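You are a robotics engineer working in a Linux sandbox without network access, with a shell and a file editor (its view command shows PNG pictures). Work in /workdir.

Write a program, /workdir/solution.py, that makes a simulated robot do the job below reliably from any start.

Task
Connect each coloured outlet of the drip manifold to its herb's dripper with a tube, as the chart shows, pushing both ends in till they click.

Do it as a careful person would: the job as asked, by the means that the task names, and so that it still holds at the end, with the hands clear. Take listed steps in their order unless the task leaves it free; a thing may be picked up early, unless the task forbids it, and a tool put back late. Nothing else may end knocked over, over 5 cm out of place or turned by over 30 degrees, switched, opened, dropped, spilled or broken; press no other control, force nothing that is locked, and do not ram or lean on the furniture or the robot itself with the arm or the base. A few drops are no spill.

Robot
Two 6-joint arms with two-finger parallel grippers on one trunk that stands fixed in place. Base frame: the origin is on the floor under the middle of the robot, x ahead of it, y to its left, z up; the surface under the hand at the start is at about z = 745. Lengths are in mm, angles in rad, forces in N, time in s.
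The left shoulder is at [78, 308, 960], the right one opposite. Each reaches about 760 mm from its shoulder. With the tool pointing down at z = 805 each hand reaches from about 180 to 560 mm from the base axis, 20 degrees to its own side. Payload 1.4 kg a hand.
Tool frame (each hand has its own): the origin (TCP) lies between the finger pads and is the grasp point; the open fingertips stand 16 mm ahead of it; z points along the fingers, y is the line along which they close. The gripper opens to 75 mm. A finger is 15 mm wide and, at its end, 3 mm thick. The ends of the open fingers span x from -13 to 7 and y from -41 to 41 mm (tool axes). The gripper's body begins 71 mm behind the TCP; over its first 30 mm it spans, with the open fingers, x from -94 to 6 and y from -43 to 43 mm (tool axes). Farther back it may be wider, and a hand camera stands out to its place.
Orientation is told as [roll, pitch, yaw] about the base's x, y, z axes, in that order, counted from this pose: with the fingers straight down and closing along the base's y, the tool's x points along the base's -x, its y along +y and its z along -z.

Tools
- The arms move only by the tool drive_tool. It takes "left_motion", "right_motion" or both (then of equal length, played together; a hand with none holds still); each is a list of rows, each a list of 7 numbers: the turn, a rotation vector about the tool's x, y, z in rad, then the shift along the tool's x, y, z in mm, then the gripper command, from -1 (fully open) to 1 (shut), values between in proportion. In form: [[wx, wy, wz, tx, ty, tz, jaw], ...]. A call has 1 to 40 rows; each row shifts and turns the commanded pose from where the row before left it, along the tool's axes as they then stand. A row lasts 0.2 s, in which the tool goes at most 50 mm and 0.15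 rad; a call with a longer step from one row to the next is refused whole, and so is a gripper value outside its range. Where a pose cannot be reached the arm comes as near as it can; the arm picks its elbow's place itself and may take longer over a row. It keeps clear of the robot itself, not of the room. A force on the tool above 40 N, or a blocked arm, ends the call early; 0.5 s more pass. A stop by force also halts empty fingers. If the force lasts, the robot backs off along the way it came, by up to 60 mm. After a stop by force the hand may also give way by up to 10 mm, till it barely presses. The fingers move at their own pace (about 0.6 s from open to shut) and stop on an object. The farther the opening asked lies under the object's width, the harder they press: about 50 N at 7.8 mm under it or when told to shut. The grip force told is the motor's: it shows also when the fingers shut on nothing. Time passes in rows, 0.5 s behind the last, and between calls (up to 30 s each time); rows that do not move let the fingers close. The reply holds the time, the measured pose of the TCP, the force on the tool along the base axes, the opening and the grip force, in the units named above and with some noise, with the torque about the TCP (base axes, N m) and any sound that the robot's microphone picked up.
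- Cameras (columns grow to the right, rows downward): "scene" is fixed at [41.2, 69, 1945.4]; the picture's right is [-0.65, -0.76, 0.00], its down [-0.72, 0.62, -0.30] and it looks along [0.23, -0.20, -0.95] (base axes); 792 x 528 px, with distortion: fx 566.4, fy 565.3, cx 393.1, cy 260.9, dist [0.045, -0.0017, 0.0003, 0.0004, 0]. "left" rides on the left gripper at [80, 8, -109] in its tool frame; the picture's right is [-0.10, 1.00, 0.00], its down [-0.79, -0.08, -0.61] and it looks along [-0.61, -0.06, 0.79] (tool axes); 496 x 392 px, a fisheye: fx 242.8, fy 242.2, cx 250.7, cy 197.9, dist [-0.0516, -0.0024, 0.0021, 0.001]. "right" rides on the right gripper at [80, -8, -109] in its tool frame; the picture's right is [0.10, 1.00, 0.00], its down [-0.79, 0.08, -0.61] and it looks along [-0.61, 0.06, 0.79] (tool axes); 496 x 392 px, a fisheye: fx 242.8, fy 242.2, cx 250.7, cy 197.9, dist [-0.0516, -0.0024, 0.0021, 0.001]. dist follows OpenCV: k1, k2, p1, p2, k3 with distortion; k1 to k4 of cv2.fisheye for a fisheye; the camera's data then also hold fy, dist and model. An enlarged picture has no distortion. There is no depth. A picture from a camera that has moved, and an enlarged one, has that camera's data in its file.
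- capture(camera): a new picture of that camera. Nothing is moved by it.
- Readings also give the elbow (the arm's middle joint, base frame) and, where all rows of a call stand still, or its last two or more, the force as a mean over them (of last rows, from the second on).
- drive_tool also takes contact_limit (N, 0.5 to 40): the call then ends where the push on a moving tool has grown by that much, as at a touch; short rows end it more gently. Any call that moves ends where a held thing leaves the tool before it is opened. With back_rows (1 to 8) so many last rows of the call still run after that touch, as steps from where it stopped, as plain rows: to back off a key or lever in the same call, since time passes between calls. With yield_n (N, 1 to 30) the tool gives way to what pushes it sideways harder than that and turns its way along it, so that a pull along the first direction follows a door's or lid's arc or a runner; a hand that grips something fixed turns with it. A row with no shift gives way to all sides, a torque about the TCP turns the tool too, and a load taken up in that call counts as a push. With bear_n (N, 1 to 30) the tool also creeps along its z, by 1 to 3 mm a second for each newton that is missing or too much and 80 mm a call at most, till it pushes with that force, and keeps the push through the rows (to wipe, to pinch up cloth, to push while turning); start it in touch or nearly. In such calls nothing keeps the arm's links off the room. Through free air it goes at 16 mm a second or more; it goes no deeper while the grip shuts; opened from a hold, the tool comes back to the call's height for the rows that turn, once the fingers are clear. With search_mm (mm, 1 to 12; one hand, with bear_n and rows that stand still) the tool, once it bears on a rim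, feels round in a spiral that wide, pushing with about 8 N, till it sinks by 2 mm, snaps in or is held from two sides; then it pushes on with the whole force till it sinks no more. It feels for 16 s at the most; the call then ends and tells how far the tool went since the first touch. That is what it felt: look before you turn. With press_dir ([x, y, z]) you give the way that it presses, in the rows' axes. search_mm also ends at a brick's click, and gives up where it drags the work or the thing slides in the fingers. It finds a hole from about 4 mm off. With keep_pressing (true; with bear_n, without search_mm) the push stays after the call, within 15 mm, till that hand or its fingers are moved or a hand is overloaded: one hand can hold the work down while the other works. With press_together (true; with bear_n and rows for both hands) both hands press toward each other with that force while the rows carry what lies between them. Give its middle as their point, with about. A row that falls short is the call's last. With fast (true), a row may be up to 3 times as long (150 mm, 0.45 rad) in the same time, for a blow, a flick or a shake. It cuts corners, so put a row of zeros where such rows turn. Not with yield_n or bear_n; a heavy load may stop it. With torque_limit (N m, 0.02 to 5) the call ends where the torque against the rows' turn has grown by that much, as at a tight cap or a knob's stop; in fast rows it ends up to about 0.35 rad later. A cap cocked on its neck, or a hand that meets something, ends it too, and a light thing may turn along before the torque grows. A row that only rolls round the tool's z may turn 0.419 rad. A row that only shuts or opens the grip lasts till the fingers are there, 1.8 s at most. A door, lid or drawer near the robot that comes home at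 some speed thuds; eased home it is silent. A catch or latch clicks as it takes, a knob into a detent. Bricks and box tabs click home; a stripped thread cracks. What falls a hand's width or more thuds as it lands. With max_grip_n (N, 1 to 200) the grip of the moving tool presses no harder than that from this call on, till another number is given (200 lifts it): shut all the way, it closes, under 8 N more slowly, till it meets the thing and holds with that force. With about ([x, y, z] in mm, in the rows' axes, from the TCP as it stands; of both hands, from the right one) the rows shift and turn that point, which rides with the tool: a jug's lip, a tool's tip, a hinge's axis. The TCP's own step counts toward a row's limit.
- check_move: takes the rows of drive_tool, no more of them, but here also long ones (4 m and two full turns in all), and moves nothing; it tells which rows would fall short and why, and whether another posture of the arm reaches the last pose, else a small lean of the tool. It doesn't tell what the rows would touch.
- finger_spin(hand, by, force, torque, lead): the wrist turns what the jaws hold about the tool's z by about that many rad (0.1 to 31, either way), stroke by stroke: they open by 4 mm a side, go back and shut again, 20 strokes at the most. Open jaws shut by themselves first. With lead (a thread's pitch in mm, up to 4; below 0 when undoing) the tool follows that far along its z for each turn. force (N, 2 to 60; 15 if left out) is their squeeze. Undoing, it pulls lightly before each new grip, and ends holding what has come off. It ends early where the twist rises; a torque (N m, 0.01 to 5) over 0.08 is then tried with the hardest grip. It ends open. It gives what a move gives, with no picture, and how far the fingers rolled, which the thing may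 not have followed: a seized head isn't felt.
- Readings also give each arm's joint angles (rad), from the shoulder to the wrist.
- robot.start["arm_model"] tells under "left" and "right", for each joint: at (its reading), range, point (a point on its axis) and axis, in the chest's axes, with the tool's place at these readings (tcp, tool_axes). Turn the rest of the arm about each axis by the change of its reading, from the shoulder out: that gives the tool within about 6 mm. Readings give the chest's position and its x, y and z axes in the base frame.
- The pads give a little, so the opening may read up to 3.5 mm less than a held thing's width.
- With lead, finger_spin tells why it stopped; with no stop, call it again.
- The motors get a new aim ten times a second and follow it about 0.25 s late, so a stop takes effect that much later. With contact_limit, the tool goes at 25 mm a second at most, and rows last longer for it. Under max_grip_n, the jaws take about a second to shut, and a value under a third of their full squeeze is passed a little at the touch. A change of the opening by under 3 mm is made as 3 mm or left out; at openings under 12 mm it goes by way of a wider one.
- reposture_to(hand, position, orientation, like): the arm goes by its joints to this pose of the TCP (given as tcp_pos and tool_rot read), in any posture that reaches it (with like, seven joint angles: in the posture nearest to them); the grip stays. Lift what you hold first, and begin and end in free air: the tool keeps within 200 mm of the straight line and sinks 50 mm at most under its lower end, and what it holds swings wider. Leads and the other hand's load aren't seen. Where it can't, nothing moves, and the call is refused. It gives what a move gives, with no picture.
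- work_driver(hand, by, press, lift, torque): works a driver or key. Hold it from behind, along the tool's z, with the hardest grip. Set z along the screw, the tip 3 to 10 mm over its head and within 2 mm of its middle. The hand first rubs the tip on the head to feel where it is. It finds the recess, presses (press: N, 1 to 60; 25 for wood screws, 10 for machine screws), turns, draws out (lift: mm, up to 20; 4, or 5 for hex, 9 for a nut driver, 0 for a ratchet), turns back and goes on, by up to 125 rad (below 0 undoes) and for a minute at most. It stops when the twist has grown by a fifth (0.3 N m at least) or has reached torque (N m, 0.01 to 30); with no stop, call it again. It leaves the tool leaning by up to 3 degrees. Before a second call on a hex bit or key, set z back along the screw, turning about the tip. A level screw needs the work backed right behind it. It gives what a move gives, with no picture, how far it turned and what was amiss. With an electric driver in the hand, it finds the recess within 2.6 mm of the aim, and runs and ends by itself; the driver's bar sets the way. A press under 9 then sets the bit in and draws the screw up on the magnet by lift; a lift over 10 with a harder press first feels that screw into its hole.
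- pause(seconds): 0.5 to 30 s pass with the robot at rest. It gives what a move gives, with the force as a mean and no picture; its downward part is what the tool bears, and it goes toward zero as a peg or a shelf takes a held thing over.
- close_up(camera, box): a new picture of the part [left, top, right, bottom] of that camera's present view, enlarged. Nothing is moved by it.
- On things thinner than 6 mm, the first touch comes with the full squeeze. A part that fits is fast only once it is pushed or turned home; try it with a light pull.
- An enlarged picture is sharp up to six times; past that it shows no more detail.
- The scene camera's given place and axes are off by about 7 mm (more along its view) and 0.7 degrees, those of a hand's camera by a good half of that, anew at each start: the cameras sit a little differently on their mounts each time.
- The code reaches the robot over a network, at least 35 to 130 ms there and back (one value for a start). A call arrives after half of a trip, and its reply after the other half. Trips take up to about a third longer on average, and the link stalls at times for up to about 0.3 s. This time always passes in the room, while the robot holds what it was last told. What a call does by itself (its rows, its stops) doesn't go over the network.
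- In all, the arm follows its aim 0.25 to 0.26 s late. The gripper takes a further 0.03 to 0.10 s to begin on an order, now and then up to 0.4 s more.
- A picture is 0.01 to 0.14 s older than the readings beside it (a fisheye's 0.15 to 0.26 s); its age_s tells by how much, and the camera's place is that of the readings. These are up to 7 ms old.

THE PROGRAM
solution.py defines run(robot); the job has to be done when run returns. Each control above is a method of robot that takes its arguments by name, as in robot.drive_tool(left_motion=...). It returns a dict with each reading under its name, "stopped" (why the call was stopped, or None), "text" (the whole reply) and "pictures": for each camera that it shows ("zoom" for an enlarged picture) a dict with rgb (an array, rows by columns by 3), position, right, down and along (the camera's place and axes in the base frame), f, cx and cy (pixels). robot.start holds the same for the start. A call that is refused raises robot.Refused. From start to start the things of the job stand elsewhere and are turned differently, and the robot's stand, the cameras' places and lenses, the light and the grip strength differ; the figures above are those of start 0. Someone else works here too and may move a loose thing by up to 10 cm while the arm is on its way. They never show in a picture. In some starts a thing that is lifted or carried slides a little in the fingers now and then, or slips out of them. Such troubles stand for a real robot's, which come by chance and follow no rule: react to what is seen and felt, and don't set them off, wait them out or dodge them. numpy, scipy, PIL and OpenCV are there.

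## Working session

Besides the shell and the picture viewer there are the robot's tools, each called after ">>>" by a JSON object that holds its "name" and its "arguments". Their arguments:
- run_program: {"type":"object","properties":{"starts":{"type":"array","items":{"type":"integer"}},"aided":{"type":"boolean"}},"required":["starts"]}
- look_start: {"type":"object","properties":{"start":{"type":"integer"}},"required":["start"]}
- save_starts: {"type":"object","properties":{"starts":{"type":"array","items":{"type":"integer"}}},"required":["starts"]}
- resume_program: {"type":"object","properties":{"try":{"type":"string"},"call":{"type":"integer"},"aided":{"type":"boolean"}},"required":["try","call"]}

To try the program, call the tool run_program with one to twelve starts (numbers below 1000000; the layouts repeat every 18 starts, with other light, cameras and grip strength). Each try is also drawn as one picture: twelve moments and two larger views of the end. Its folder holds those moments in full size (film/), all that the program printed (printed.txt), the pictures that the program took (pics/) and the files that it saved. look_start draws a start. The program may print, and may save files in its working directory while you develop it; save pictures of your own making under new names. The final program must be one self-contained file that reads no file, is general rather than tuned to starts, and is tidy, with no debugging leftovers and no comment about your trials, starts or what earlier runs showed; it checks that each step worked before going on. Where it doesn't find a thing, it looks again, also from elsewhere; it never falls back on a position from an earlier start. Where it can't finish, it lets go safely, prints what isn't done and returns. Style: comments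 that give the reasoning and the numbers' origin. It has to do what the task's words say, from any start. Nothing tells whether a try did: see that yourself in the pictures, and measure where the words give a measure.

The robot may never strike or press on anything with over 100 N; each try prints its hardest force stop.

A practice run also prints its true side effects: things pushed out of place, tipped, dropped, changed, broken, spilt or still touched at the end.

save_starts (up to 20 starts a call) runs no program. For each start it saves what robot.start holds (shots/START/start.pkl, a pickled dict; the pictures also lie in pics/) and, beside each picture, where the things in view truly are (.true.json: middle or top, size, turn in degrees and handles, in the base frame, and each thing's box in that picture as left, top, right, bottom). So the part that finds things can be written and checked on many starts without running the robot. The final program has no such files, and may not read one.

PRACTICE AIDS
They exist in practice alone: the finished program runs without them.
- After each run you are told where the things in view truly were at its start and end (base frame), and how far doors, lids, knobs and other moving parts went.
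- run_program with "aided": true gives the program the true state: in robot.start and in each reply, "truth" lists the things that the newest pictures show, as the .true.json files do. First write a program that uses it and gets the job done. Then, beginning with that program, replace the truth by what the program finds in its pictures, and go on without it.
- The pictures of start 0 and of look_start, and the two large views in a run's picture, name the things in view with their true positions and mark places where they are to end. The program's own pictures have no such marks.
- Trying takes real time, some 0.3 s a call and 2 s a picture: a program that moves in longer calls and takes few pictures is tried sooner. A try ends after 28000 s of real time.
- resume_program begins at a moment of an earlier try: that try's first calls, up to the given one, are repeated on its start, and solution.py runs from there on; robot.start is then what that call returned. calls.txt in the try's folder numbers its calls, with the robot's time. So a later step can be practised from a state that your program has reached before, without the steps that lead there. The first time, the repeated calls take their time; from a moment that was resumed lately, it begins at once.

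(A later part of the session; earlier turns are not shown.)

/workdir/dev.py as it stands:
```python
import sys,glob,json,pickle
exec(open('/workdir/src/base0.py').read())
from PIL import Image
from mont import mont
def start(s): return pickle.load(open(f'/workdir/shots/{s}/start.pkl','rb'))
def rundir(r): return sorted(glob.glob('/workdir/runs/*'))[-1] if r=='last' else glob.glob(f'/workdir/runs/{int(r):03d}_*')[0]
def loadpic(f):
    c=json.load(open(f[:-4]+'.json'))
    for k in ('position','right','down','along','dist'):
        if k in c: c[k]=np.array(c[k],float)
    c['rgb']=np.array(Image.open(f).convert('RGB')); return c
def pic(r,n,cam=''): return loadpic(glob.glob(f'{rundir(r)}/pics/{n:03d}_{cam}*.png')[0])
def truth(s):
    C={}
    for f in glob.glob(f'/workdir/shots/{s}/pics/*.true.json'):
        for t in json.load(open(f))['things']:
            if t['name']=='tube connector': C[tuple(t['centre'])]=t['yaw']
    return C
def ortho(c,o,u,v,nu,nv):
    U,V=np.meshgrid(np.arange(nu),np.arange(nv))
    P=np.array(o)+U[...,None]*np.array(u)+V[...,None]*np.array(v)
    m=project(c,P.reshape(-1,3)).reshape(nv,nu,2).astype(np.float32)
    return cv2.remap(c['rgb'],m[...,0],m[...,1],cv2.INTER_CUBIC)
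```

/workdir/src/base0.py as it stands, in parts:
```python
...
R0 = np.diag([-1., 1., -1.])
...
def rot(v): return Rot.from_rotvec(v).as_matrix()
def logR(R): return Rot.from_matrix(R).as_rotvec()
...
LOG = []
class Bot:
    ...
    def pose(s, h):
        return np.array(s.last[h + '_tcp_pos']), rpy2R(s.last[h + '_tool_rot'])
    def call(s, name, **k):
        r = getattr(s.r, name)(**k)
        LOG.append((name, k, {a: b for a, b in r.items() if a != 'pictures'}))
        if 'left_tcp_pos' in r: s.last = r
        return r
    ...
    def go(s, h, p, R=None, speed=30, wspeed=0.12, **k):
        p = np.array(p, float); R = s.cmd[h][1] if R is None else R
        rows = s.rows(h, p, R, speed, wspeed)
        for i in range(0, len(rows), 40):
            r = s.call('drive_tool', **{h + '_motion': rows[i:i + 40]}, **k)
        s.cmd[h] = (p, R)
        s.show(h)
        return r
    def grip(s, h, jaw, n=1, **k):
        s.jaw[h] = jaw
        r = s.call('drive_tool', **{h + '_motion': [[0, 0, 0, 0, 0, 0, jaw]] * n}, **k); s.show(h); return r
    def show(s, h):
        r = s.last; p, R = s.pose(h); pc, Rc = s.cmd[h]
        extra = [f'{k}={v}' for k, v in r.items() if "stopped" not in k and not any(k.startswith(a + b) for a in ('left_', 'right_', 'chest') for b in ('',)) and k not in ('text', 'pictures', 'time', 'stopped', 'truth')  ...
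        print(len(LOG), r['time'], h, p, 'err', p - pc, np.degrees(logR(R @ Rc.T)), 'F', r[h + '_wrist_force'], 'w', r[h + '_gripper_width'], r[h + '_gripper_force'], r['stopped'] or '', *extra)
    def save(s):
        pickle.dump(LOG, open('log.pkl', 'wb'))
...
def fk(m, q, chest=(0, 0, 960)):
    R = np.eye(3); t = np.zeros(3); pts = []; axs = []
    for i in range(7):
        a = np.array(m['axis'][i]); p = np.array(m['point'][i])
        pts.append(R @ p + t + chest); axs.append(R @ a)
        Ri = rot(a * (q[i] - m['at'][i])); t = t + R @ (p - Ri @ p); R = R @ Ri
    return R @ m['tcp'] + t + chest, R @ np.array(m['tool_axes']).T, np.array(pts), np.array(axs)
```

>>> {"name": "run_program", "arguments": {"starts": [6]}}

```text
start 6: the program ran to its end; ended at 16 s after 22 calls; force stops 0; side effects: drip tube a is still touched; drip tube is still touched; picture: runs/004_start6/film.png
truly, at the start (base frame, mm): drip tube middle [478.0, 364.0, 749.0]; tube connector middle [318.0, 360.0, 752.0], turned -89.0 degrees; tube connector middle [638.0, 367.0, 752.0], turned -89.0 degrees; drip tube middle [556.0, -234.0, 749.0]; tube connector middle [396.0, -226.0, 752.0], turned -94.0 degrees; tube connector middle [716.0, -240.0, 752.0], turned -93.0 degrees; drip tube middle [465.0, 410.0, 749.0]; tube connector middle [305.0, 415.0, 752.0], turned -92.0 degrees; tube connector middle [625.0, 407.0, 752.0], turned -92.0 degrees; drip tube middle [562.0, -324.0, 749.0]; tube connector middle [402.0, -322.0, 752.0], turned -91.0 degrees; tube connector middle [723.0, -326.0, 752.0], turned -91.0 degrees; drip tube middle [525.0, 428.0, 749.0]; tube connector middle [365.0, 424.0, 752.0], turned -90.0 degrees; tube connector middle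 [685.0, 430.0, 752.0], turned -89.0 degrees; drip tube middle [518.0, -387.0, 749.0]
truly, at the end (base frame, mm): drip tube middle [474.0, 281.0, 850.0]; tube connector middle [395.0, 218.0, 814.0], turned -97.0 degrees; tube connector middle [557.0, 363.0, 762.0], turned -14.0 degrees; drip tube middle [556.0, -234.0, 749.0]; tube connector middle [396.0, -226.0, 752.0], turned -94.0 degrees; tube connector middle [716.0, -240.0, 752.0], turned -93.0 degrees; drip tube middle [465.0, 410.0, 749.0]; tube connector middle [305.0, 415.0, 752.0], turned -92.0 degrees; tube connector middle [625.0, 407.0, 752.0], turned -92.0 degrees; drip tube middle [562.0, -324.0, 749.0]; tube connector middle [402.0, -322.0, 752.0], turned -91.0 degrees; tube connector middle [723.0, -326.0, 752.0], turned -91.0 degrees; drip tube middle [525.0, 428.0, 749.0]; tube connector middle [365.0, 424.0, 752.0], turned -90.0 degrees; tube connector middle [685.0, 430.0, 752.0], turned -89.0 degrees; drip tube middle [518.0, -387.0, 749.0]
1 2.6 right [ 300.7 -301.1  951.8] err [ 0.7 -1.1  1.8] [-0.4  -0.34 -0.  ] F [0.9, 0.0, 1.3] w 75.1 0.0 
2 4.6 left [325.9 356.  848.7] err [-0.1 -1.  -1.3] [-0.09 -0.39  0.18] F [-4.2, -0.8, 0.4] w 30.3 0.0 
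3 5.7 left [326.4 356.6 791.7] err [ 0.4 -0.4  1.7] [-0.19 -0.39  0.25] F [-3.6, -1.6, 1.9] w 30.3 0.0 
6 8.1 left [324.  356.2 759.8] err [-2.  -0.8  9.8] [-0.23  0.41  0.05] F [1.3, 0.0, 0.1] w 30.3 0.1 stopped in row 2 (left hand): the force on the tool changed by as much as was asked; the commanded pose now lies on the row's line, as far along as the tool got
9 9.3 left [323.9 356.5 759.7] err [-0.1  0.3 -0.1] [-0.23  0.41  0.17] F [0.1, 0.3, -1.0] w 12.9 52.9 
12 11.1 left [326.5 356.5 866.3] err [  0.5  -0.5 -13.7] [-0.23  0.07  0.16] F [-1.6, 0.0, -0.8] w 12.9 53.0  left hand out of reach, approached as far as the arm can=row 5 (row 5: joint 4 at its end (1 is at the shoulder); short by 10.0 mm and 0.0 rad)
15 14.7 left [380.7 232.3 887.7] err [ -0.3   2.3 -12.3] [0.03 0.7  0.25] F [3.2, 1.7, -1.6] w 12.9 52.6 
18 16.0 left [382.4 216.8 830.9] err [ 1.4  0.8 -9.1] [-0.13  0.03  0.12] F [-0.3, 1.0, 2.4] w 12.9 53.0 
27.079849004745483
```

```bash
cd /workdir; python mont.py last 4 400; tail -3 runs/004*/calls.txt
```

```text
20 16.2 s capture
21 16.3 s close_up
22 16.4 s close_up
```

View /workdir/v/a.png

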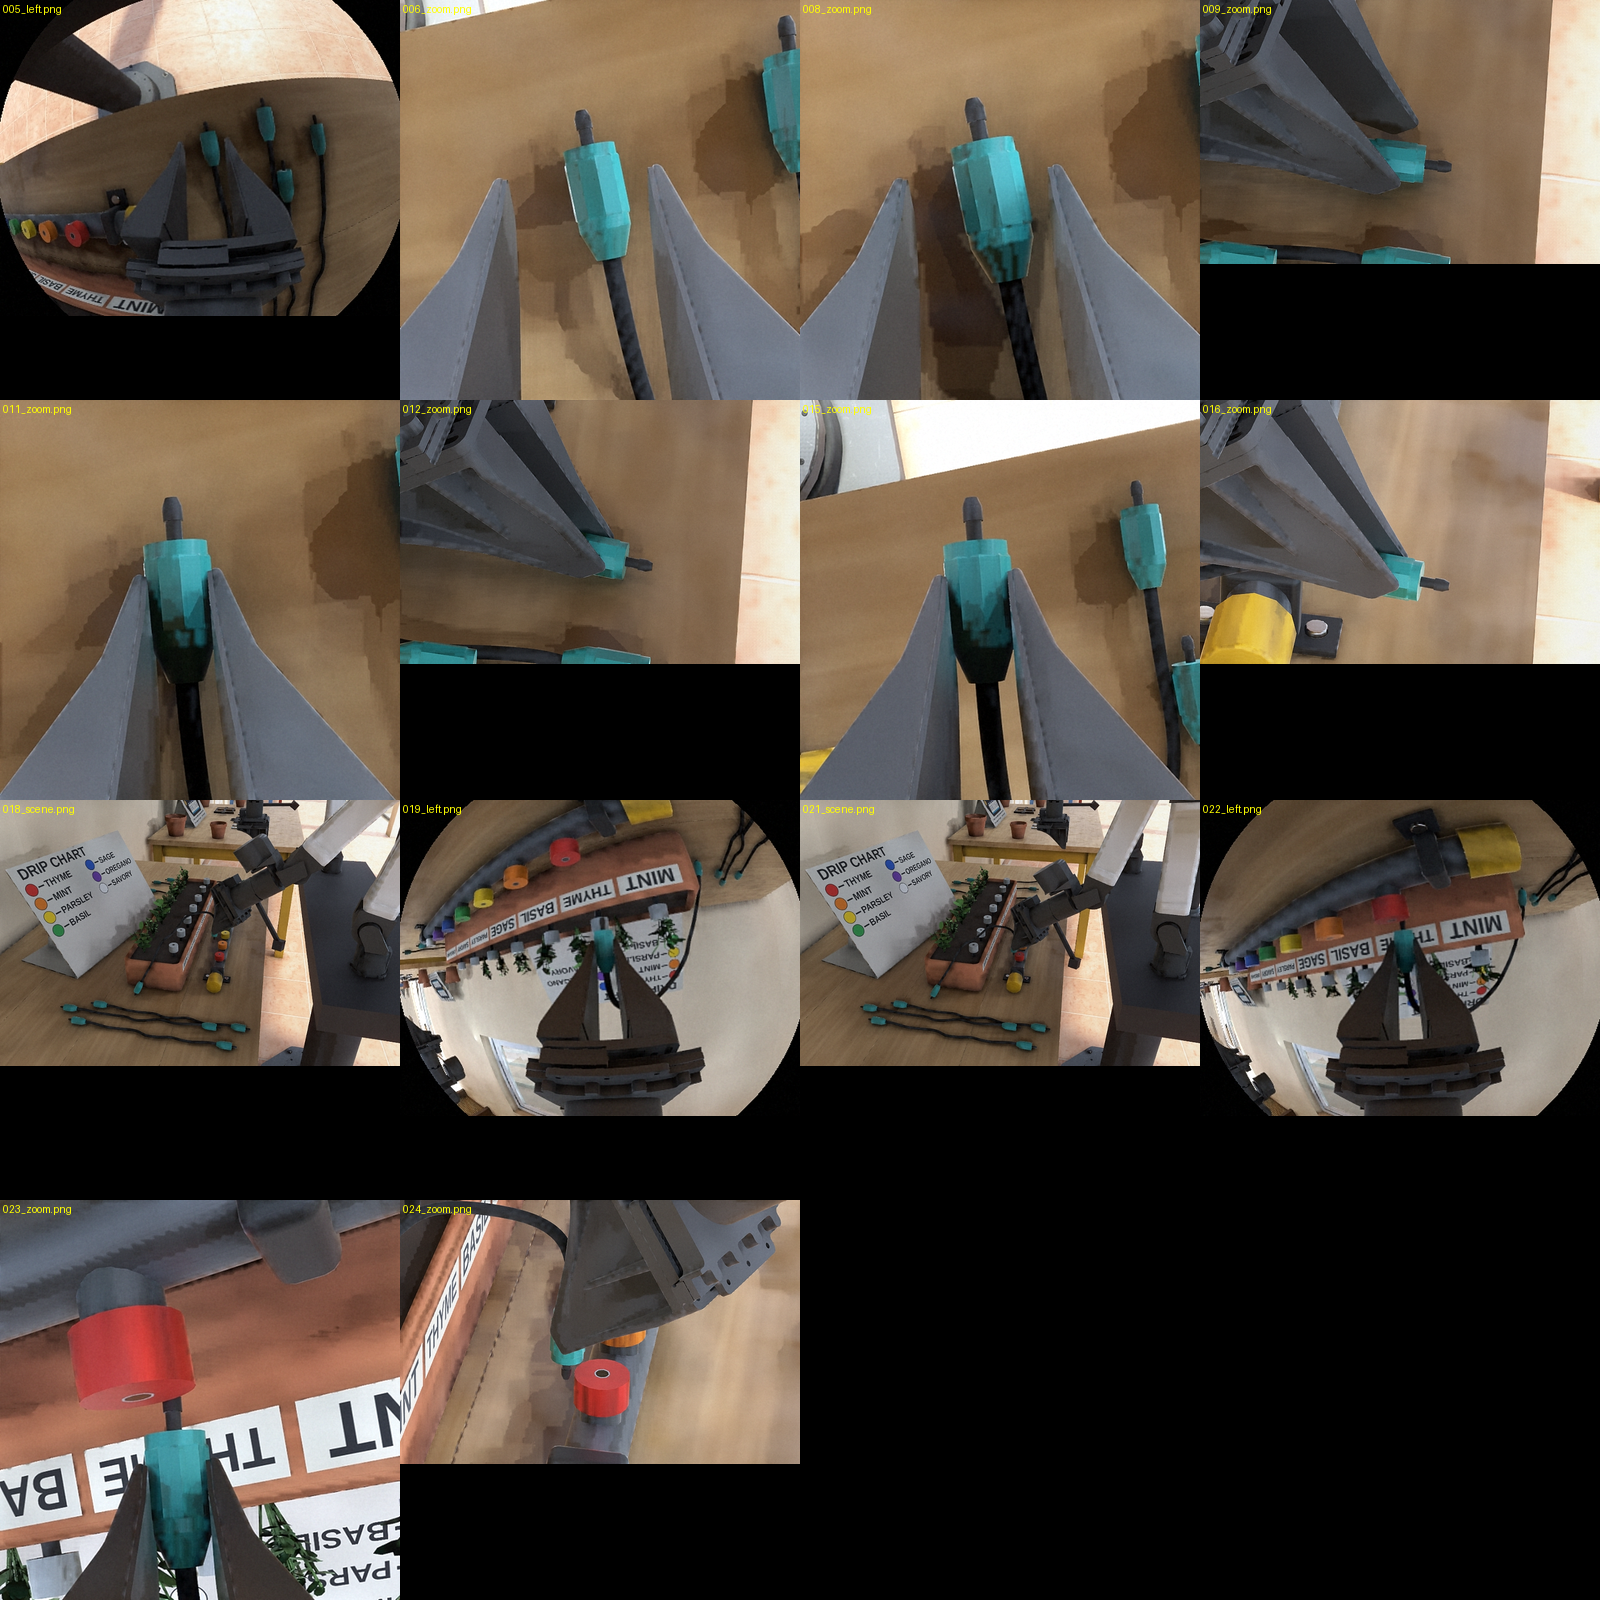

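```bash
cd /workdir; python mont.py last 2 992 15 23; cat runs/004*/pics/023_zoom.json
```

```text
{"position": [254.5, 262.5, 828.1], "right": [0.3389, 0.9377, 0.0765], "down": [-0.0693, -0.0562, 0.996], "along": [0.9382, -0.3428, 0.046], "f": 774.4, "cx": 212.3, "cy": 403.1, "age_s": 0.221}
```

View /workdir/v/a.png

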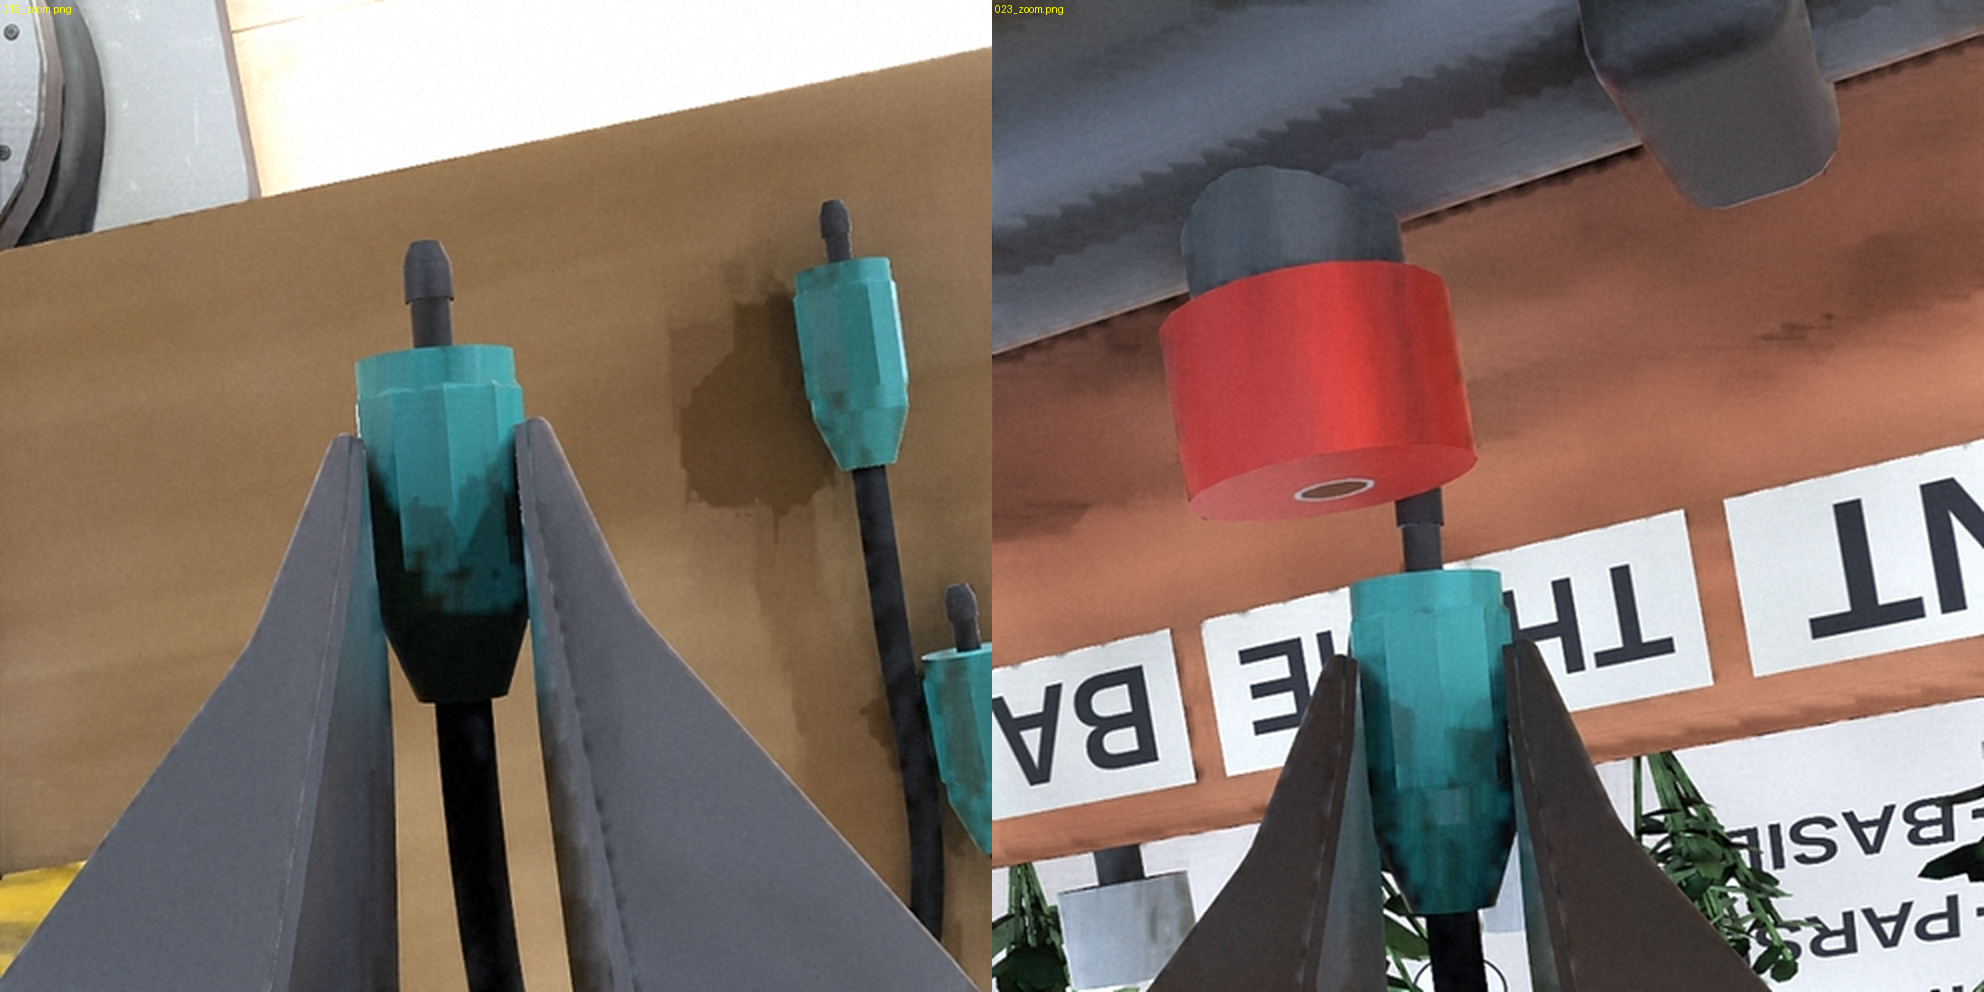

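```bash
cd /workdir; cat > exp.py <<'E'
SC=dict(position=np.array([ 287.4,  940.5, 1276.4]))
def run(robot):
    b = Bot.__new__(Bot); b.r=robot; b.jaw={'left':1,'right':-1}; h='left'
    b.call('pause',seconds=0.5); b.cmd={h:b.pose(h)}
    p0,R=b.pose(h)
    b.go(h,p0+[0,0,12]); b.go(h,p0+[-15.5,-2.1,12]); b.go(h,p0+[-15.5,-2.1,6])
    for i in range(2): b.go(h,b.cmd[h][0]+(p0+[-15.5,-2.1,6]-b.pose(h)[0]))
    def look():
        b.call('close_up',camera=h,box=[215,110,305,190]); b.call('close_up',camera='scene',box=[385,270,485,336])
    look()
    d=(R.T@[0,0,-1]).tolist()
    r=b.call('drive_tool',left_motion=[[0,0,0,0,0,0,1]]*10,bear_n=25,search_mm=5,press_dir=d); b.show(h); print(r['text'])
    look()
    b.call('pause',seconds=0.5); b.show(h)
    b.grip(h,0.2); look()
    b.go(h,b.cmd[h][0]+[-40,12,40]); look(); b.call('capture',camera='scene')
    b.save()
E
cat src/base0.py exp.py > solution.py
```

```text
(no output)
```

>>> {"name": "resume_program", "arguments": {"try": "004_start6", "call": 18}}

```text
start 6: the program ran to its end; ended at 35 s after 19 calls; force stops 0; side effects: none; picture: runs/005_start6/film.png
truly, at the start (base frame, mm): drip tube middle [478.0, 364.0, 749.0]; tube connector middle [318.0, 360.0, 752.0], turned -89.0 degrees; tube connector middle [638.0, 367.0, 752.0], turned -89.0 degrees; drip tube middle [556.0, -234.0, 749.0]; tube connector middle [396.0, -226.0, 752.0], turned -94.0 degrees; tube connector middle [716.0, -240.0, 752.0], turned -93.0 degrees; drip tube middle [465.0, 410.0, 749.0]; tube connector middle [305.0, 415.0, 752.0], turned -92.0 degrees; tube connector middle [625.0, 407.0, 752.0], turned -92.0 degrees; drip tube middle [562.0, -324.0, 749.0]; tube connector middle [402.0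, -322.0, 752.0], turned -91.0 degrees; tube connector middle [723.0, -326.0, 752.0], turned -91.0 degrees; drip tube middle [525.0, 428.0, 749.0]; tube connector middle [365.0, 424.0, 752.0], turned -90.0 degrees; tube connector middle [685.0, 430.0, 752.0], turned -89.0 degrees; drip tube middle [518.0, -387.0, 749.0]
truly, at the end (base frame, mm): drip tube middle [452.0, 284.0, 846.0]; tube connector middle [378.0, 217.0, 811.0], turned -96.0 degrees; tube connector middle [544.0, 364.0, 761.0], turned -14.0 degrees; drip tube middle [556.0, -234.0, 749.0]; tube connector middle [396.0, -226.0, 752.0], turned -94.0 degrees; tube connector middle [716.0, -240.0, 752.0], turned -93.0 degrees; drip tube middle [465.0, 410.0, 749.0]; tube connector middle [305.0, 415.0, 752.0], turned -92.0 degrees; tube connector middle [625.0, 407.0, 752.0], turned -92.0 degrees; drip tube middle [562.0, -324.0, 749.0]; tube connector middle [402.0, -322.0, 752.0], turned -91.0 degrees; tube connector middle [723.0, -326.0, 752.0], turned -91.0 degrees; drip tube middle [525.0, 428.0, 749.0]; tube connector middle [365.0, 424.0, 752.0], turned -90.0 degrees; tube connector middle [685.0, 430.0, 752.0], turned -89.0 degrees; drip tube middle [518.0, -387.0, 749.0]
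2 17.9 left [379.5 217.2 838.4] err [-3.   0.4 -4.4] [0.18 0.6  0.  ] F [0.5, 0.3, -2.2] w 12.9 52.9 
3 18.7 left [366.8 214.4 840.2] err [-0.2 -0.3 -2.6] [0.13 0.32 0.16] F [2.4, 0.3, -1.8] w 12.9 53.1 
4 19.5 left [366.3 214.1 834.7] err [-0.7 -0.6 -2.1] [0.08 0.27 0.  ] F [0.7, 0.4, 2.3] w 12.9 52.6 
5 20.2 left [365.4 214.4 834.7] err [-2.3 -0.9 -4.2] [0.16 0.43 0.1 ] F [-0.3, 0.5, -0.9] w 12.9 53.0 
6 21.0 left [366.2 215.5 836.8] err [-3.1 -0.1 -4.2] [0.16 0.55 0.23] F [-0.5, 0.3, -2.7] w 12.9 53.5 
9 30.9 left [362.9 216.2 827.1] err [ -6.4   0.6 -13.9] [-2.39 -7.42  0.06] F [-0.2, 0.7, -2.5] w 12.9 53.5 stopped in row 10 (left hand): it sank and bears again, or is held from two sides; the commanded pose is now the measured one the left tool went since the first touch=[-4.2, 2.2, -6.5]
time: 30.9
left_tcp_pos: [362.9, 216.2, 827.1]
left_tool_rot: [-0.011, -1.096, -0.281]
left_wrist_force: [-0.2, 0.7, -2.5]
left_mean force: [-6.4, 1.4, 9.36]
left_torque: [-0.07, -0.07, -0.02]
left_gripper_width: 12.9
left_gripper_force: 53.5
left_joint angles: [0.251, 0.152, 0.0, 2.986, -1.091, 1.534, -0.014]
left_elbow: [117.8, 285.2, 1221.0]
right_tcp_pos: [300.6, -300.6, 951.7]
right_tool_rot: [-0.007, -0.003, 0.002]
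right_wrist_force: [0.1, 0.8, 0.1]
right_mean force: [-0.04, 0.03, -0.06]
right_torque: [-0.03, -0.03, 0.0]
right_gripper_width: 75.1
right_gripper_force: 0.1
right_joint angles: [0.002, 0.051, 0.0, 1.885, 1.203, 1.578, 0.0]
right_elbow: [93.1, -299.9, 1224.0]
left joints allow a turn about the tool's z of: [1.571, -1.745]
the left tool went since the first touch: [-4.2, 2.2, -6.5]
chest position: [0.2, 0.1, 960.0]
chest axes: [[1.0, 0.0, 0.0], [0.0, 1.0, 0.0], [0.0, 0.0, 1.0]]
stopped in row 10 (left hand): it sank and bears again, or is held from two sides; the commanded pose is now the measured one
12 32.1 left [363.3 216.5 827. ] err [ -6.    0.9 -14. ] [-2.24 -6.93  0.06] F [-2.1, 0.9, 0.0] w 12.9 52.9 
13 33.1 left [363.5 216.2 826.6] err [ -5.8   0.6 -14.4] [-2.11 -6.67  0.16] F [-0.7, 0.9, -0.2] w 30.0 0.1 
16 34.5 left [328.2 226.7 855.3] err [ -1.1  -0.9 -25.7] [-1.84 -6.15  0.12] F [1.2, 0.5, -2.3] w 30.0 0.1  left hand out of reach, approached as far as the arm can=row 2 (row 2: joint 3 at its end (1 is at the shoulder); short by 10.0 mm and 0.0 rad)
```

```bash
cd /workdir; python mont.py last 4 400 zoom; cat runs/005*/printed.txt | cut -c1-400 | grep -v "^right_\|^chest"
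```

```text
2 17.9 left [379.5 217.2 838.4] err [-3.   0.4 -4.4] [0.18 0.6  0.  ] F [0.5, 0.3, -2.2] w 12.9 52.9 
3 18.7 left [366.8 214.4 840.2] err [-0.2 -0.3 -2.6] [0.13 0.32 0.16] F [2.4, 0.3, -1.8] w 12.9 53.1 
4 19.5 left [366.3 214.1 834.7] err [-0.7 -0.6 -2.1] [0.08 0.27 0.  ] F [0.7, 0.4, 2.3] w 12.9 52.6 
5 20.2 left [365.4 214.4 834.7] err [-2.3 -0.9 -4.2] [0.16 0.43 0.1 ] F [-0.3, 0.5, -0.9] w 12.9 53.0 
6 21.0 left [366.2 215.5 836.8] err [-3.1 -0.1 -4.2] [0.16 0.55 0.23] F [-0.5, 0.3, -2.7] w 12.9 53.5 
9 30.9 left [362.9 216.2 827.1] err [ -6.4   0.6 -13.9] [-2.39 -7.42  0.06] F [-0.2, 0.7, -2.5] w 12.9 53.5 stopped in row 10 (left hand): it sank and bears again, or is held from two sides; the commanded pose is now the measured one the left tool went since the first touch=[-4.2, 2.2, -6.5]
time: 30.9
left_tcp_pos: [362.9, 216.2, 827.1]
left_tool_rot: [-0.011, -1.096, -0.281]
left_wrist_force: [-0.2, 0.7, -2.5]
left_mean force: [-6.4, 1.4, 9.36]
left_torque: [-0.07, -0.07, -0.02]
left_gripper_width: 12.9
left_gripper_force: 53.5
left_joint angles: [0.251, 0.152, 0.0, 2.986, -1.091, 1.534, -0.014]
left_elbow: [117.8, 285.2, 1221.0]
left joints allow a turn about the tool's z of: [1.571, -1.745]
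the left tool went since the first touch: [-4.2, 2.2, -6.5]
stopped in row 10 (left hand): it sank and bears again, or is held from two sides; the commanded pose is now the measured one
12 32.1 left [363.3 216.5 827. ] err [ -6.    0.9 -14. ] [-2.24 -6.93  0.06] F [-2.1, 0.9, 0.0] w 12.9 52.9 
13 33.1 left [363.5 216.2 826.6] err [ -5.8   0.6 -14.4] [-2.11 -6.67  0.16] F [-0.7, 0.9, -0.2] w 30.0 0.1 
16 34.5 left [328.2 226.7 855.3] err [ -1.1  -0.9 -25.7] [-1.84 -6.15  0.12] F [1.2, 0.5, -2.3] w 30.0 0.1  left hand out of reach, approached as far as the arm can=row 2 (row 2: joint 3 at its end (1 is at the shoulder); short by 10.0 mm and 0.0 rad)
```

View /workdir/v/a.png

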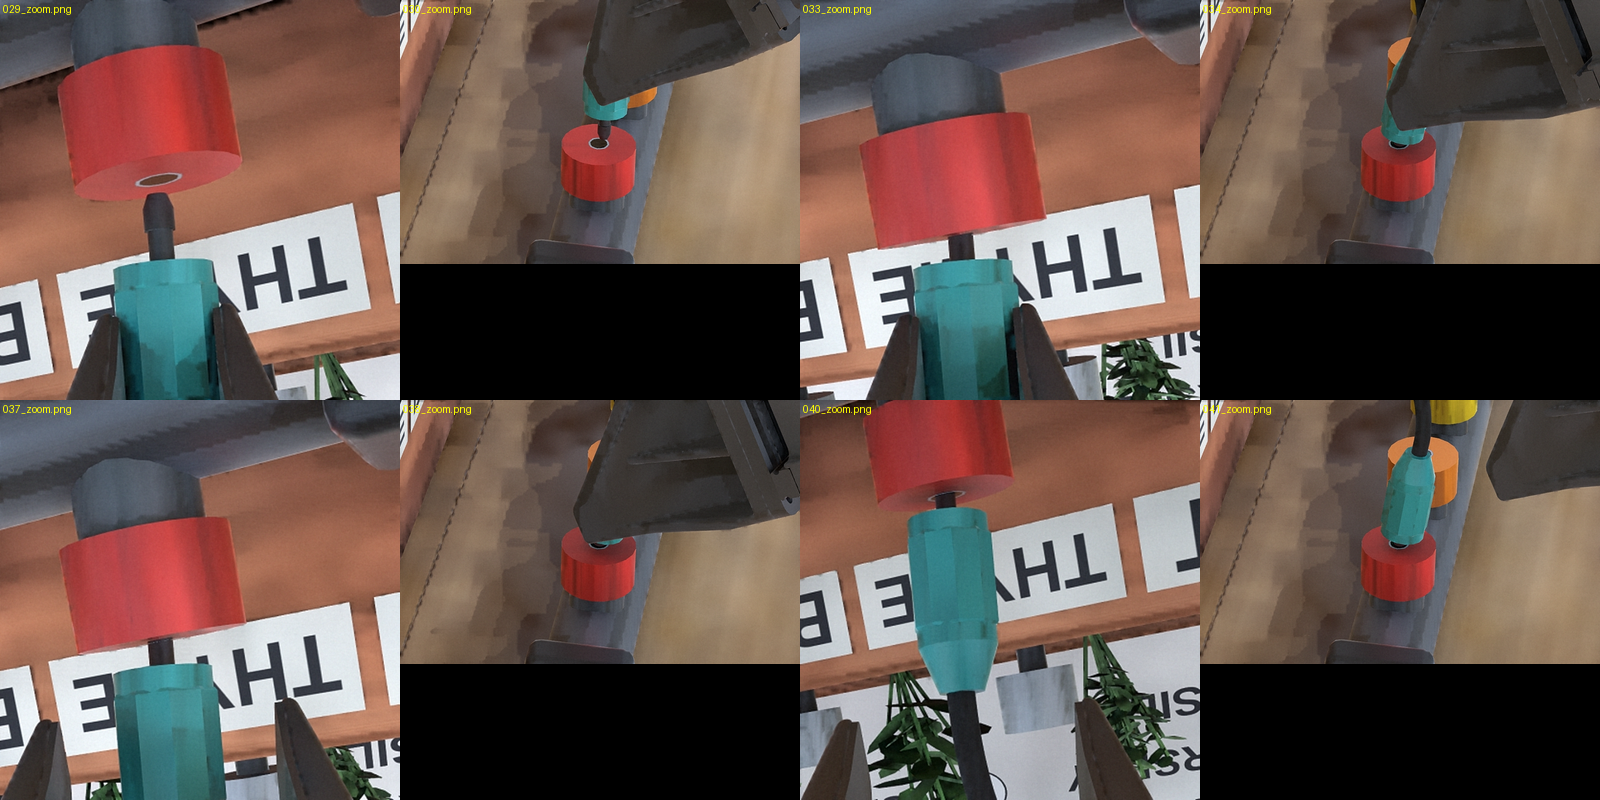

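```bash
cd /workdir; cat runs/005*/calls.txt | tail -22 | head -12; cat > exp.py <<'E'
def run(robot):
    b = Bot(robot)
    h='left'
    b.go('right',[300,-300,950],R0)
    b.jaw[h]=1
    for (p,R) in (([280,200,790],R0),([330,300,790],rot([0,-0.5,0])@R0),([280,200,790],rot([0.7,0,0])@R0)):
        b.go(h,np.add(p,[0,0,80]),R)
        b.go(h,p,R)
        for dz in (20,30,40,50,60,70,80,60,40,20,0):
            r=b.go(h,np.add(p,[0,0,-dz]),R,speed=5)
            LOG[-1][2]['cmd']=b.cmd[h]
            if r['stopped']: break
        b.go(h,np.add(p,[0,0,80]),R)
    b.save()
E
cat src/base0.py exp.py > solution.py
```

```text
16 14.8 s capture
17 14.8 s capture
18 16.0 s drive_tool
19 17.1 s pause
20 17.9 s drive_tool
21 18.7 s drive_tool
22 19.5 s drive_tool
23 20.2 s drive_tool
24 21.0 s drive_tool
25 21.1 s close_up
26 21.2 s close_up
27 30.9 s drive_tool
```

>>> {"name": "run_program", "arguments": {"starts": [6]}}

```text
start 6: the program ran to its end; ended at 49 s after 39 calls; force stops 1, the hardest at 43 N; side effects: none; picture: runs/006_start6/film.png
truly, at the start (base frame, mm): drip tube middle [478.0, 364.0, 749.0]; tube connector middle [318.0, 360.0, 752.0], turned -89.0 degrees; tube connector middle [638.0, 367.0, 752.0], turned -89.0 degrees; drip tube middle [556.0, -234.0, 749.0]; tube connector middle [396.0, -226.0, 752.0], turned -94.0 degrees; tube connector middle [716.0, -240.0, 752.0], turned -93.0 degrees; drip tube middle [465.0, 410.0, 749.0]; tube connector middle [305.0, 415.0, 752.0], turned -92.0 degrees; tube connector middle [625.0, 407.0, 752.0], turned -92.0 degrees; drip tube middle [562.0, -324.0, 749.0]; tube connector middle [402.0, -322.0, 752.0], turned -91.0 degrees; tube connector middle [723.0,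 -326.0, 752.0], turned -91.0 degrees; drip tube middle [525.0, 428.0, 749.0]; tube connector middle [365.0, 424.0, 752.0], turned -90.0 degrees; tube connector middle [685.0, 430.0, 752.0], turned -89.0 degrees; drip tube middle [518.0, -387.0, 749.0]
truly, at the end (base frame, mm): drip tube middle [478.0, 364.0, 749.0]; tube connector middle [318.0, 360.0, 752.0], turned -89.0 degrees; tube connector middle [638.0, 367.0, 752.0], turned -89.0 degrees; drip tube middle [556.0, -234.0, 749.0]; tube connector middle [396.0, -226.0, 752.0], turned -94.0 degrees; tube connector middle [716.0, -240.0, 752.0], turned -93.0 degrees; drip tube middle [465.0, 410.0, 749.0]; tube connector middle [305.0, 415.0, 752.0], turned -92.0 degrees; tube connector middle [625.0, 407.0, 752.0], turned -92.0 degrees; drip tube middle [562.0, -324.0, 749.0]; tube connector middle [402.0, -322.0, 752.0], turned -91.0 degrees; tube connector middle [723.0, -326.0, 752.0], turned -91.0 degrees; drip tube middle [525.0, 428.0, 749.0]; tube connector middle [365.0, 424.0, 752.0], turned -90.0 degrees; tube connector middle [685.0, 430.0, 752.0], turned -89.0 degrees; drip tube middle [518.0, -387.0, 749.0]
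2 27.4 left [327.6 300.6 792.8] err [-2.4  0.6 42.8] [ 0.82  2.35 -0.09] F [0.3, -0.3, -1.3] w 0.0 0.0  stops so far=1, the hardest at 43 N
23 28.8 left [327.2 301.  812.5] err [-2.8  1.  42.5] [0.82 2.46 0.02] F [-0.2, -0.2, -1.0] w 0.0 0.0  stops so far=1, the hardest at 43 N
24 30.2 left [328.3 300.2 831.8] err [-1.7  0.2 41.8] [ 0.82  2.46 -0.09] F [-1.6, 0.7, -1.2] w 0.0 0.0  stops so far=1, the hardest at 43 N
25 31.4 left [332.4 300.2 911.7] err [ 2.4  0.2 41.7] [0.82 2.35 0.02] F [-0.4, 0.0, -1.0] w 0.0 0.0  stops so far=1, the hardest at 43 N
26 33.6 left [283.2 199.8 915.3] err [ 3.2 -0.2 45.3] [0.17 2.29 0.11] F [-2.9, 2.7, 0.3] w 0.0 0.0  stops so far=1, the hardest at 43 N
27 34.8 left [280.3 200.  837. ] err [ 0.3  0.  47. ] [0.29 2.29 0.05] F [-0.6, 0.1, 1.7] w 0.0 0.1  stops so far=1, the hardest at 43 N
28 36.1 left [279.8 199.8 817.1] err [-0.2 -0.2 47.1] [0.28 2.41 0.11] F [-1.9, 2.1, 1.0] w 0.0 0.2  stops so far=1, the hardest at 43 N
29 37.1 left [279.1 200.  807.5] err [-0.9  0.  47.5] [0.28 2.29 0.11] F [-0.6, 0.8, 0.5] w 0.0 0.1  stops so far=1, the hardest at 43 N
30 38.1 left [279.2 199.7 797.1] err [-0.8 -0.3 47.1] [0.28 2.29 0.11] F [-0.1, -1.0, 1.3] w 0.0 0.1  stops so far=1, the hardest at 43 N
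31 39.1 left [278.6 200.5 786.8] err [-1.4  0.5 46.8] [0.4  2.29 0.11] F [-1.2, 0.9, 0.9] w 0.0 0.1  stops so far=1, the hardest at 43 N
32 40.1 left [278.3 200.2 776.9] err [-1.7  0.2 46.9] [0.4  2.29 0.11] F [-1.1, 0.9, 0.4] w 0.0 0.1  stops so far=1, the hardest at 43 N
33 41.1 left [278.6 200.2 769. ] err [-1.4  0.2 49. ] [0.28 2.18 0.11] F [-1.0, 0.2, 2.0] w 0.0 0.2  stops so far=1, the hardest at 43 N
34 42.0 left [278.6 199.8 766.3] err [-1.4 -0.2 56.3] [ 0.8   1.6  -0.01] F [-2.9, 0.3, 6.7] w 0.0 0.1  stops so far=1, the hardest at 43 N
35 43.4 left [278.1 200.9 773.7] err [-1.9  0.9 43.7] [ 0.92  1.89 -0.02] F [0.8, 0.0, -1.3] w 0.0 0.0  stops so far=1, the hardest at 43 N
36 44.8 left [278.5 201.6 793.8] err [-1.5  1.6 43.8] [ 1.03  2.18 -0.13] F [1.4, -2.1, -2.4] w 0.0 0.0  stops so far=1, the hardest at 43 N
37 46.2 left [278.8 201.7 813.1] err [-1.2  1.7 43.1] [ 1.03  2.29 -0.14] F [-0.1, -0.7, -1.0] w 0.0 0.0  stops so far=1, the hardest at 43 N
38 47.6 left [280.2 200.8 833. ] err [ 0.2  0.8 43. ] [ 0.86  2.18 -0.13] F [0.7, -0.2, -0.4] w 0.0 0.0  stops so far=1, the hardest at 43 N
39 48.8 left [283.2 199.9 913. ] err [ 3.2 -0.1 43. ] [ 0.98  2.29 -0.13] F [-1.2, 1.2, -0.6] w 0.0 0.1  stops so far=1, the hardest at 43 N
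```

```bash
cd /workdir; python - <<'E'
exec(open('dev.py').read())
L=pickle.load(open(rundir('last')+'/log.pkl','rb')); m=start(6)['arm_model']['left']
idx=[0,1,3,4,5,6]
def jac(q):
    p,R,pts,ax=fk(m,q); return np.vstack([np.cross(ax,(p-pts)/1000).T,ax.T])[:,idx]
def ik(p,R,q):
    q=np.array(q,float)
    for i in range(30):
        p1,R1,_,_=fk(m,q); q[idx]+=np.linalg.solve(jac(q),np.r_[(p-p1)/1000,logR(R@R1.T)])
    return q
for n,k,r in L:
    if 'cmd' in r:
        q=np.array(r['left_joint angles']); qc=ik(*r['cmd'],q); tau=jac(q).T@np.r_[r['left_wrist_force'],r['left_torque']]
        print(r['cmd'][0][2],r['left_tcp_pos'],r['left_wrist_force'],'dq',np.degrees(q-qc)[idx].round(1),'tau',tau,r['stopped'] or '', np.abs(fk(m,q)[0]-r['left_tcp_pos']).max().round(1))
E
```

```text
770.0 [280.1, 200.3, 771.3] [-1.4, 0.5, 1.3] dq [-0.2 -0.3 -0.   0.2 -0.3 -0.1] tau [-0.    0.02  0.51  0.44 -0.04  0.01]  0.2
760.0 [280.3, 199.3, 761.3] [-0.4, 1.8, 1.7] dq [-0.1 -0.2 -0.1  0.2 -0.3  0. ] tau [-0.33 -0.17  0.26  0.32  0.19 -0.11]  0.1
750.0 [280.0, 199.2, 760.6] [-2.0, 1.6, 10.6] dq [ 0.  -2.1 -0.4  2.2 -0.2  0. ] tau [-0.13 -1.94 -0.2   0.94  0.03 -0.09]  0.6
740.0 [280.4, 199.2, 759.6] [-1.1, 0.8, 21.6] dq [-0.1 -3.6 -1.2  5.1 -0.2  0. ] tau [-0.08 -4.66 -1.95  1.11 -0.16 -0.02]  0.2
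730.0 [280.5, 199.4, 759.0] [-2.6, 0.4, 29.9] dq [-0.1 -5.3 -1.6  7.5 -0.2  0. ] tau [ 0.14 -6.26 -2.28  1.79 -0.36  0.01]  0.4
720.0 [278.9, 199.4, 755.8] [-2.2, 3.4, 37.6] dq [ 0.  -6.3 -2.3 10.3 -0.2  0. ] tau [-0.53 -7.85 -2.66  2.38  0.02 -0.15]  0.3
710.0 [269.5, 206.6, 761.1] [-0.4, 0.7, 5.5] dq [-0.4 -9.3 -2.  15.4  0.3 -0.2] tau [-0.1  -1.05 -0.27  0.45  0.04 -0.05] stopped in row 2 (left hand): the force on the tool passed its limit at 43 N (the readings are from after the stop); the commanded pose is now the measured one 0.3
770.0 [330.4, 300.9, 816.0] [0.3, -0.7, 0.4] dq [  0.4 -10.4  -5.9  18.2   1.    0.1] tau [ 0.17 -0.08 -0.17 -0.04 -0.1   0.04]  0.5
760.0 [329.7, 301.2, 805.6] [-0.1, -1.0, 1.2] dq [  0.3 -11.2  -5.2  18.4   0.9  -0. ] tau [ 0.28 -0.24 -0.21 -0.02 -0.17  0.03]  0.2
750.0 [329.3, 301.1, 796.2] [0.1, -0.1, 0.2] dq [  0.3 -12.2  -4.5  18.8   0.9  -0. ] tau [ 0.01 -0.05 -0.07 -0.02 -0.03  0.04]  0.6
740.0 [329.4, 301.4, 785.2] [-0.9, -0.2, 0.3] dq [  0.3 -12.8  -3.9  18.7   0.9  -0.1] tau [ 0.04  0.09  0.34  0.2  -0.03  0.02]  0.4
730.0 [329.3, 301.3, 775.6] [-0.3, -0.5, 1.2] dq [  0.3 -13.5  -3.3  18.7   0.9  -0. ] tau [ 0.13 -0.22 -0.1   0.01 -0.08  0.02]  0.3
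720.0 [328.2, 301.1, 765.5] [-0.4, 0.0, 0.5] dq [  0.3 -14.2  -2.5  18.7   0.9  -0.1] tau [-0.03 -0.03  0.1   0.08 -0.    0.04]  0.4
710.0 [328.1, 301.5, 763.7] [-7.4, -1.3, 21.3] dq [  0.2 -17.1  -2.1  21.    0.9  -0.1] tau [ 0.3  -3.66 -0.57  0.43 -0.16  0.08]  0.5
730.0 [326.4, 301.2, 772.6] [-0.3, -0.2, -1.2] dq [  0.3 -13.   -2.9  18.3   0.9  -0.1] tau [ 0.03  0.3   0.33  0.1  -0.01  0.02]  0.6
750.0 [327.6, 300.6, 792.8] [0.3, -0.3, -1.3] dq [  0.4 -11.6  -4.4  18.3   0.9  -0.1] tau [ 0.08  0.25  0.15 -0.   -0.04  0.01]  0.4
770.0 [327.2, 301.0, 812.5] [-0.2, -0.2, -1.0] dq [  0.3 -10.   -5.3  17.8   0.8  -0.1] tau [ 0.03  0.22  0.27  0.05 -0.03  0.03]  0.2
790.0 [328.3, 300.2, 831.8] [-1.6, 0.7, -1.2] dq [ 0.5 -8.  -6.5 16.9  0.9 -0. ] tau [-0.14  0.4   0.85  0.36  0.09 -0.07]  0.4
770.0 [279.8, 199.8, 817.1] [-1.9, 2.1, 1.0] dq [-0.4 -5.7 -2.8 10.  -0.9 -1. ] tau [-0.24  0.22  0.96  0.71  0.01 -0.17]  0.3
760.0 [279.1, 200.0, 807.5] [-0.6, 0.8, 0.5] dq [-0.4 -6.  -2.3  9.9 -0.9 -0.9] tau [-0.14  0.09  0.37  0.31  0.01 -0.06]  0.2
750.0 [279.2, 199.7, 797.1] [-0.1, -1.0, 1.3] dq [-0.3 -6.2 -1.9  9.7 -0.9 -0.9] tau [ 0.23 -0.34 -0.22  0.11 -0.09 -0.03]  0.3
740.0 [278.6, 200.5, 786.8] [-1.2, 0.9, 0.9] dq [-0.4 -6.4 -1.4  9.5 -0.9 -0.9] tau [-0.1   0.11  0.56  0.45 -0.02 -0.06]  0.4
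730.0 [278.3, 200.2, 776.9] [-1.1, 0.9, 0.4] dq [-0.3 -6.6 -0.9  9.2 -0.9 -0.8] tau [-0.1   0.17  0.51  0.32 -0.06 -0.05]  0.2
720.0 [278.6, 200.2, 769.0] [-1.0, 0.2, 2.0] dq [-0.3 -7.2 -0.5  9.3 -0.9 -0.8] tau [ 0.13 -0.41  0.13  0.3   0.07 -0.02]  0.1
710.0 [278.6, 199.8, 766.3] [-2.9, 0.3, 6.7] dq [-0.  -8.5 -0.1 10.3 -0.4 -0.2] tau [ 0.45 -1.56  0.16  0.81  0.25 -0.01]  0.2
730.0 [278.1, 200.9, 773.7] [0.8, 0.0, -1.3] dq [-0.1 -6.1 -0.8  8.8 -0.4 -0.4] tau [-0.09  0.12 -0.24 -0.34  0.04  0.07]  0.5
750.0 [278.5, 201.6, 793.8] [1.4, -2.1, -2.4] dq [-0.2 -5.5 -1.7  9.3 -0.4 -0.6] tau [ 0.29  0.04 -0.85 -0.86 -0.18  0.21]  0.1
770.0 [278.8, 201.7, 813.1] [-0.1, -0.7, -1.0] dq [-0.3 -5.  -2.4  9.4 -0.4 -0.7] tau [ 0.14  0.17 -0.07 -0.2  -0.14  0.07]  0.0
790.0 [280.2, 200.8, 833.0] [0.7, -0.2, -0.4] dq [-0.3 -4.3 -3.4  9.7 -0.4 -0.8] tau [ 0.   -0.   -0.21 -0.19  0.07  0.  ]  0.4
```

```bash
cd /workdir; python - <<'E'
import pickle
d=pickle.load(open('shots/6/start.pkl','rb'))
open('src/model6.py','w').write('MODEL='+repr(d['arm_model'])+'\n')
E
cat >> src/base0.py <<'E'
IDX=[0,1,3,4,5,6]
def jac(m,q,P=None):
    p,R,pts,ax=fk(m,q); p=p if P is None else P
    return np.vstack([np.cross(ax,(p-pts)/1000).T,ax.T])[:,IDX]
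def ik(m,p,R,q):
    q=np.array(q,float)
    for i in range(15):
        p1,R1,_,_=fk(m,q); q[IDX]+=np.linalg.solve(jac(m,q),np.r_[(p-p1)/1000,logR(R@R1.T)])
    return q
KP=np.array([80,80,80,10,10,10.])
E
cat > exp.py <<'E'
def run(robot):
    b = Bot.__new__(Bot); b.r=robot; b.jaw={'left':1,'right':-1}; h='left'; m=MODEL[h]
    b.call('pause',seconds=0.5); p0,R=b.pose(h)
    b.cmd={h:(p0+[3.1,0.1,4.2],rot(-np.radians([0.16,0.55,0.23]))@R)}
    # true command lies 10 mm above what was tracked before; the offsets above are the leftovers
    tip=p0+[7,-2,-27]
    Q=rot(-np.radians(6.4)*np.array([0.938,-0.343,0]))
    R1=Q@R; p1=tip+Q@(p0-tip)+[1.5,-0.5,0]; tip=tip+[1.5,-0.5,0]
    b.go(h,p1+[0,0,2],R1)
    for i in range(2): b.go(h,b.cmd[h][0]+(p1-b.pose(h)[0]),R1)
    def look():
        b.call('close_up',camera=h,box=[215,110,305,190]); b.call('close_up',camera='scene',box=[385,270,485,336])
    look()
    off=b.cmd[h][0]-b.pose(h)[0]
    q=ik(m,p1+[0,0,-12],R1,b.last['left_joint angles'])
    for F in (0,5,10,15,20,25,30):
        qc=q.copy(); qc[IDX]+=jac(m,q,tip+[0,0,-12]).T@[0,0,-F,0,0,0]/KP
        pc,Rc,_,_=fk(m,qc)
        r=b.go(h,pc+off,Rc,speed=6,wspeed=0.03); print('   F',F,b.pose(h)[0]-p1,np.degrees(logR(b.pose(h)[1]@R1.T)))
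        look()
        if 'click' in r['text']: print(r['text'][-300:]); break
    b.go(h,p1+[0,0,-12]+off,R1,speed=10,wspeed=0.05)
    b.grip(h,0.2); look()
    b.save()
E
cat src/base0.py src/model6.py exp.py > solution.py
```

```text
(no output)
```

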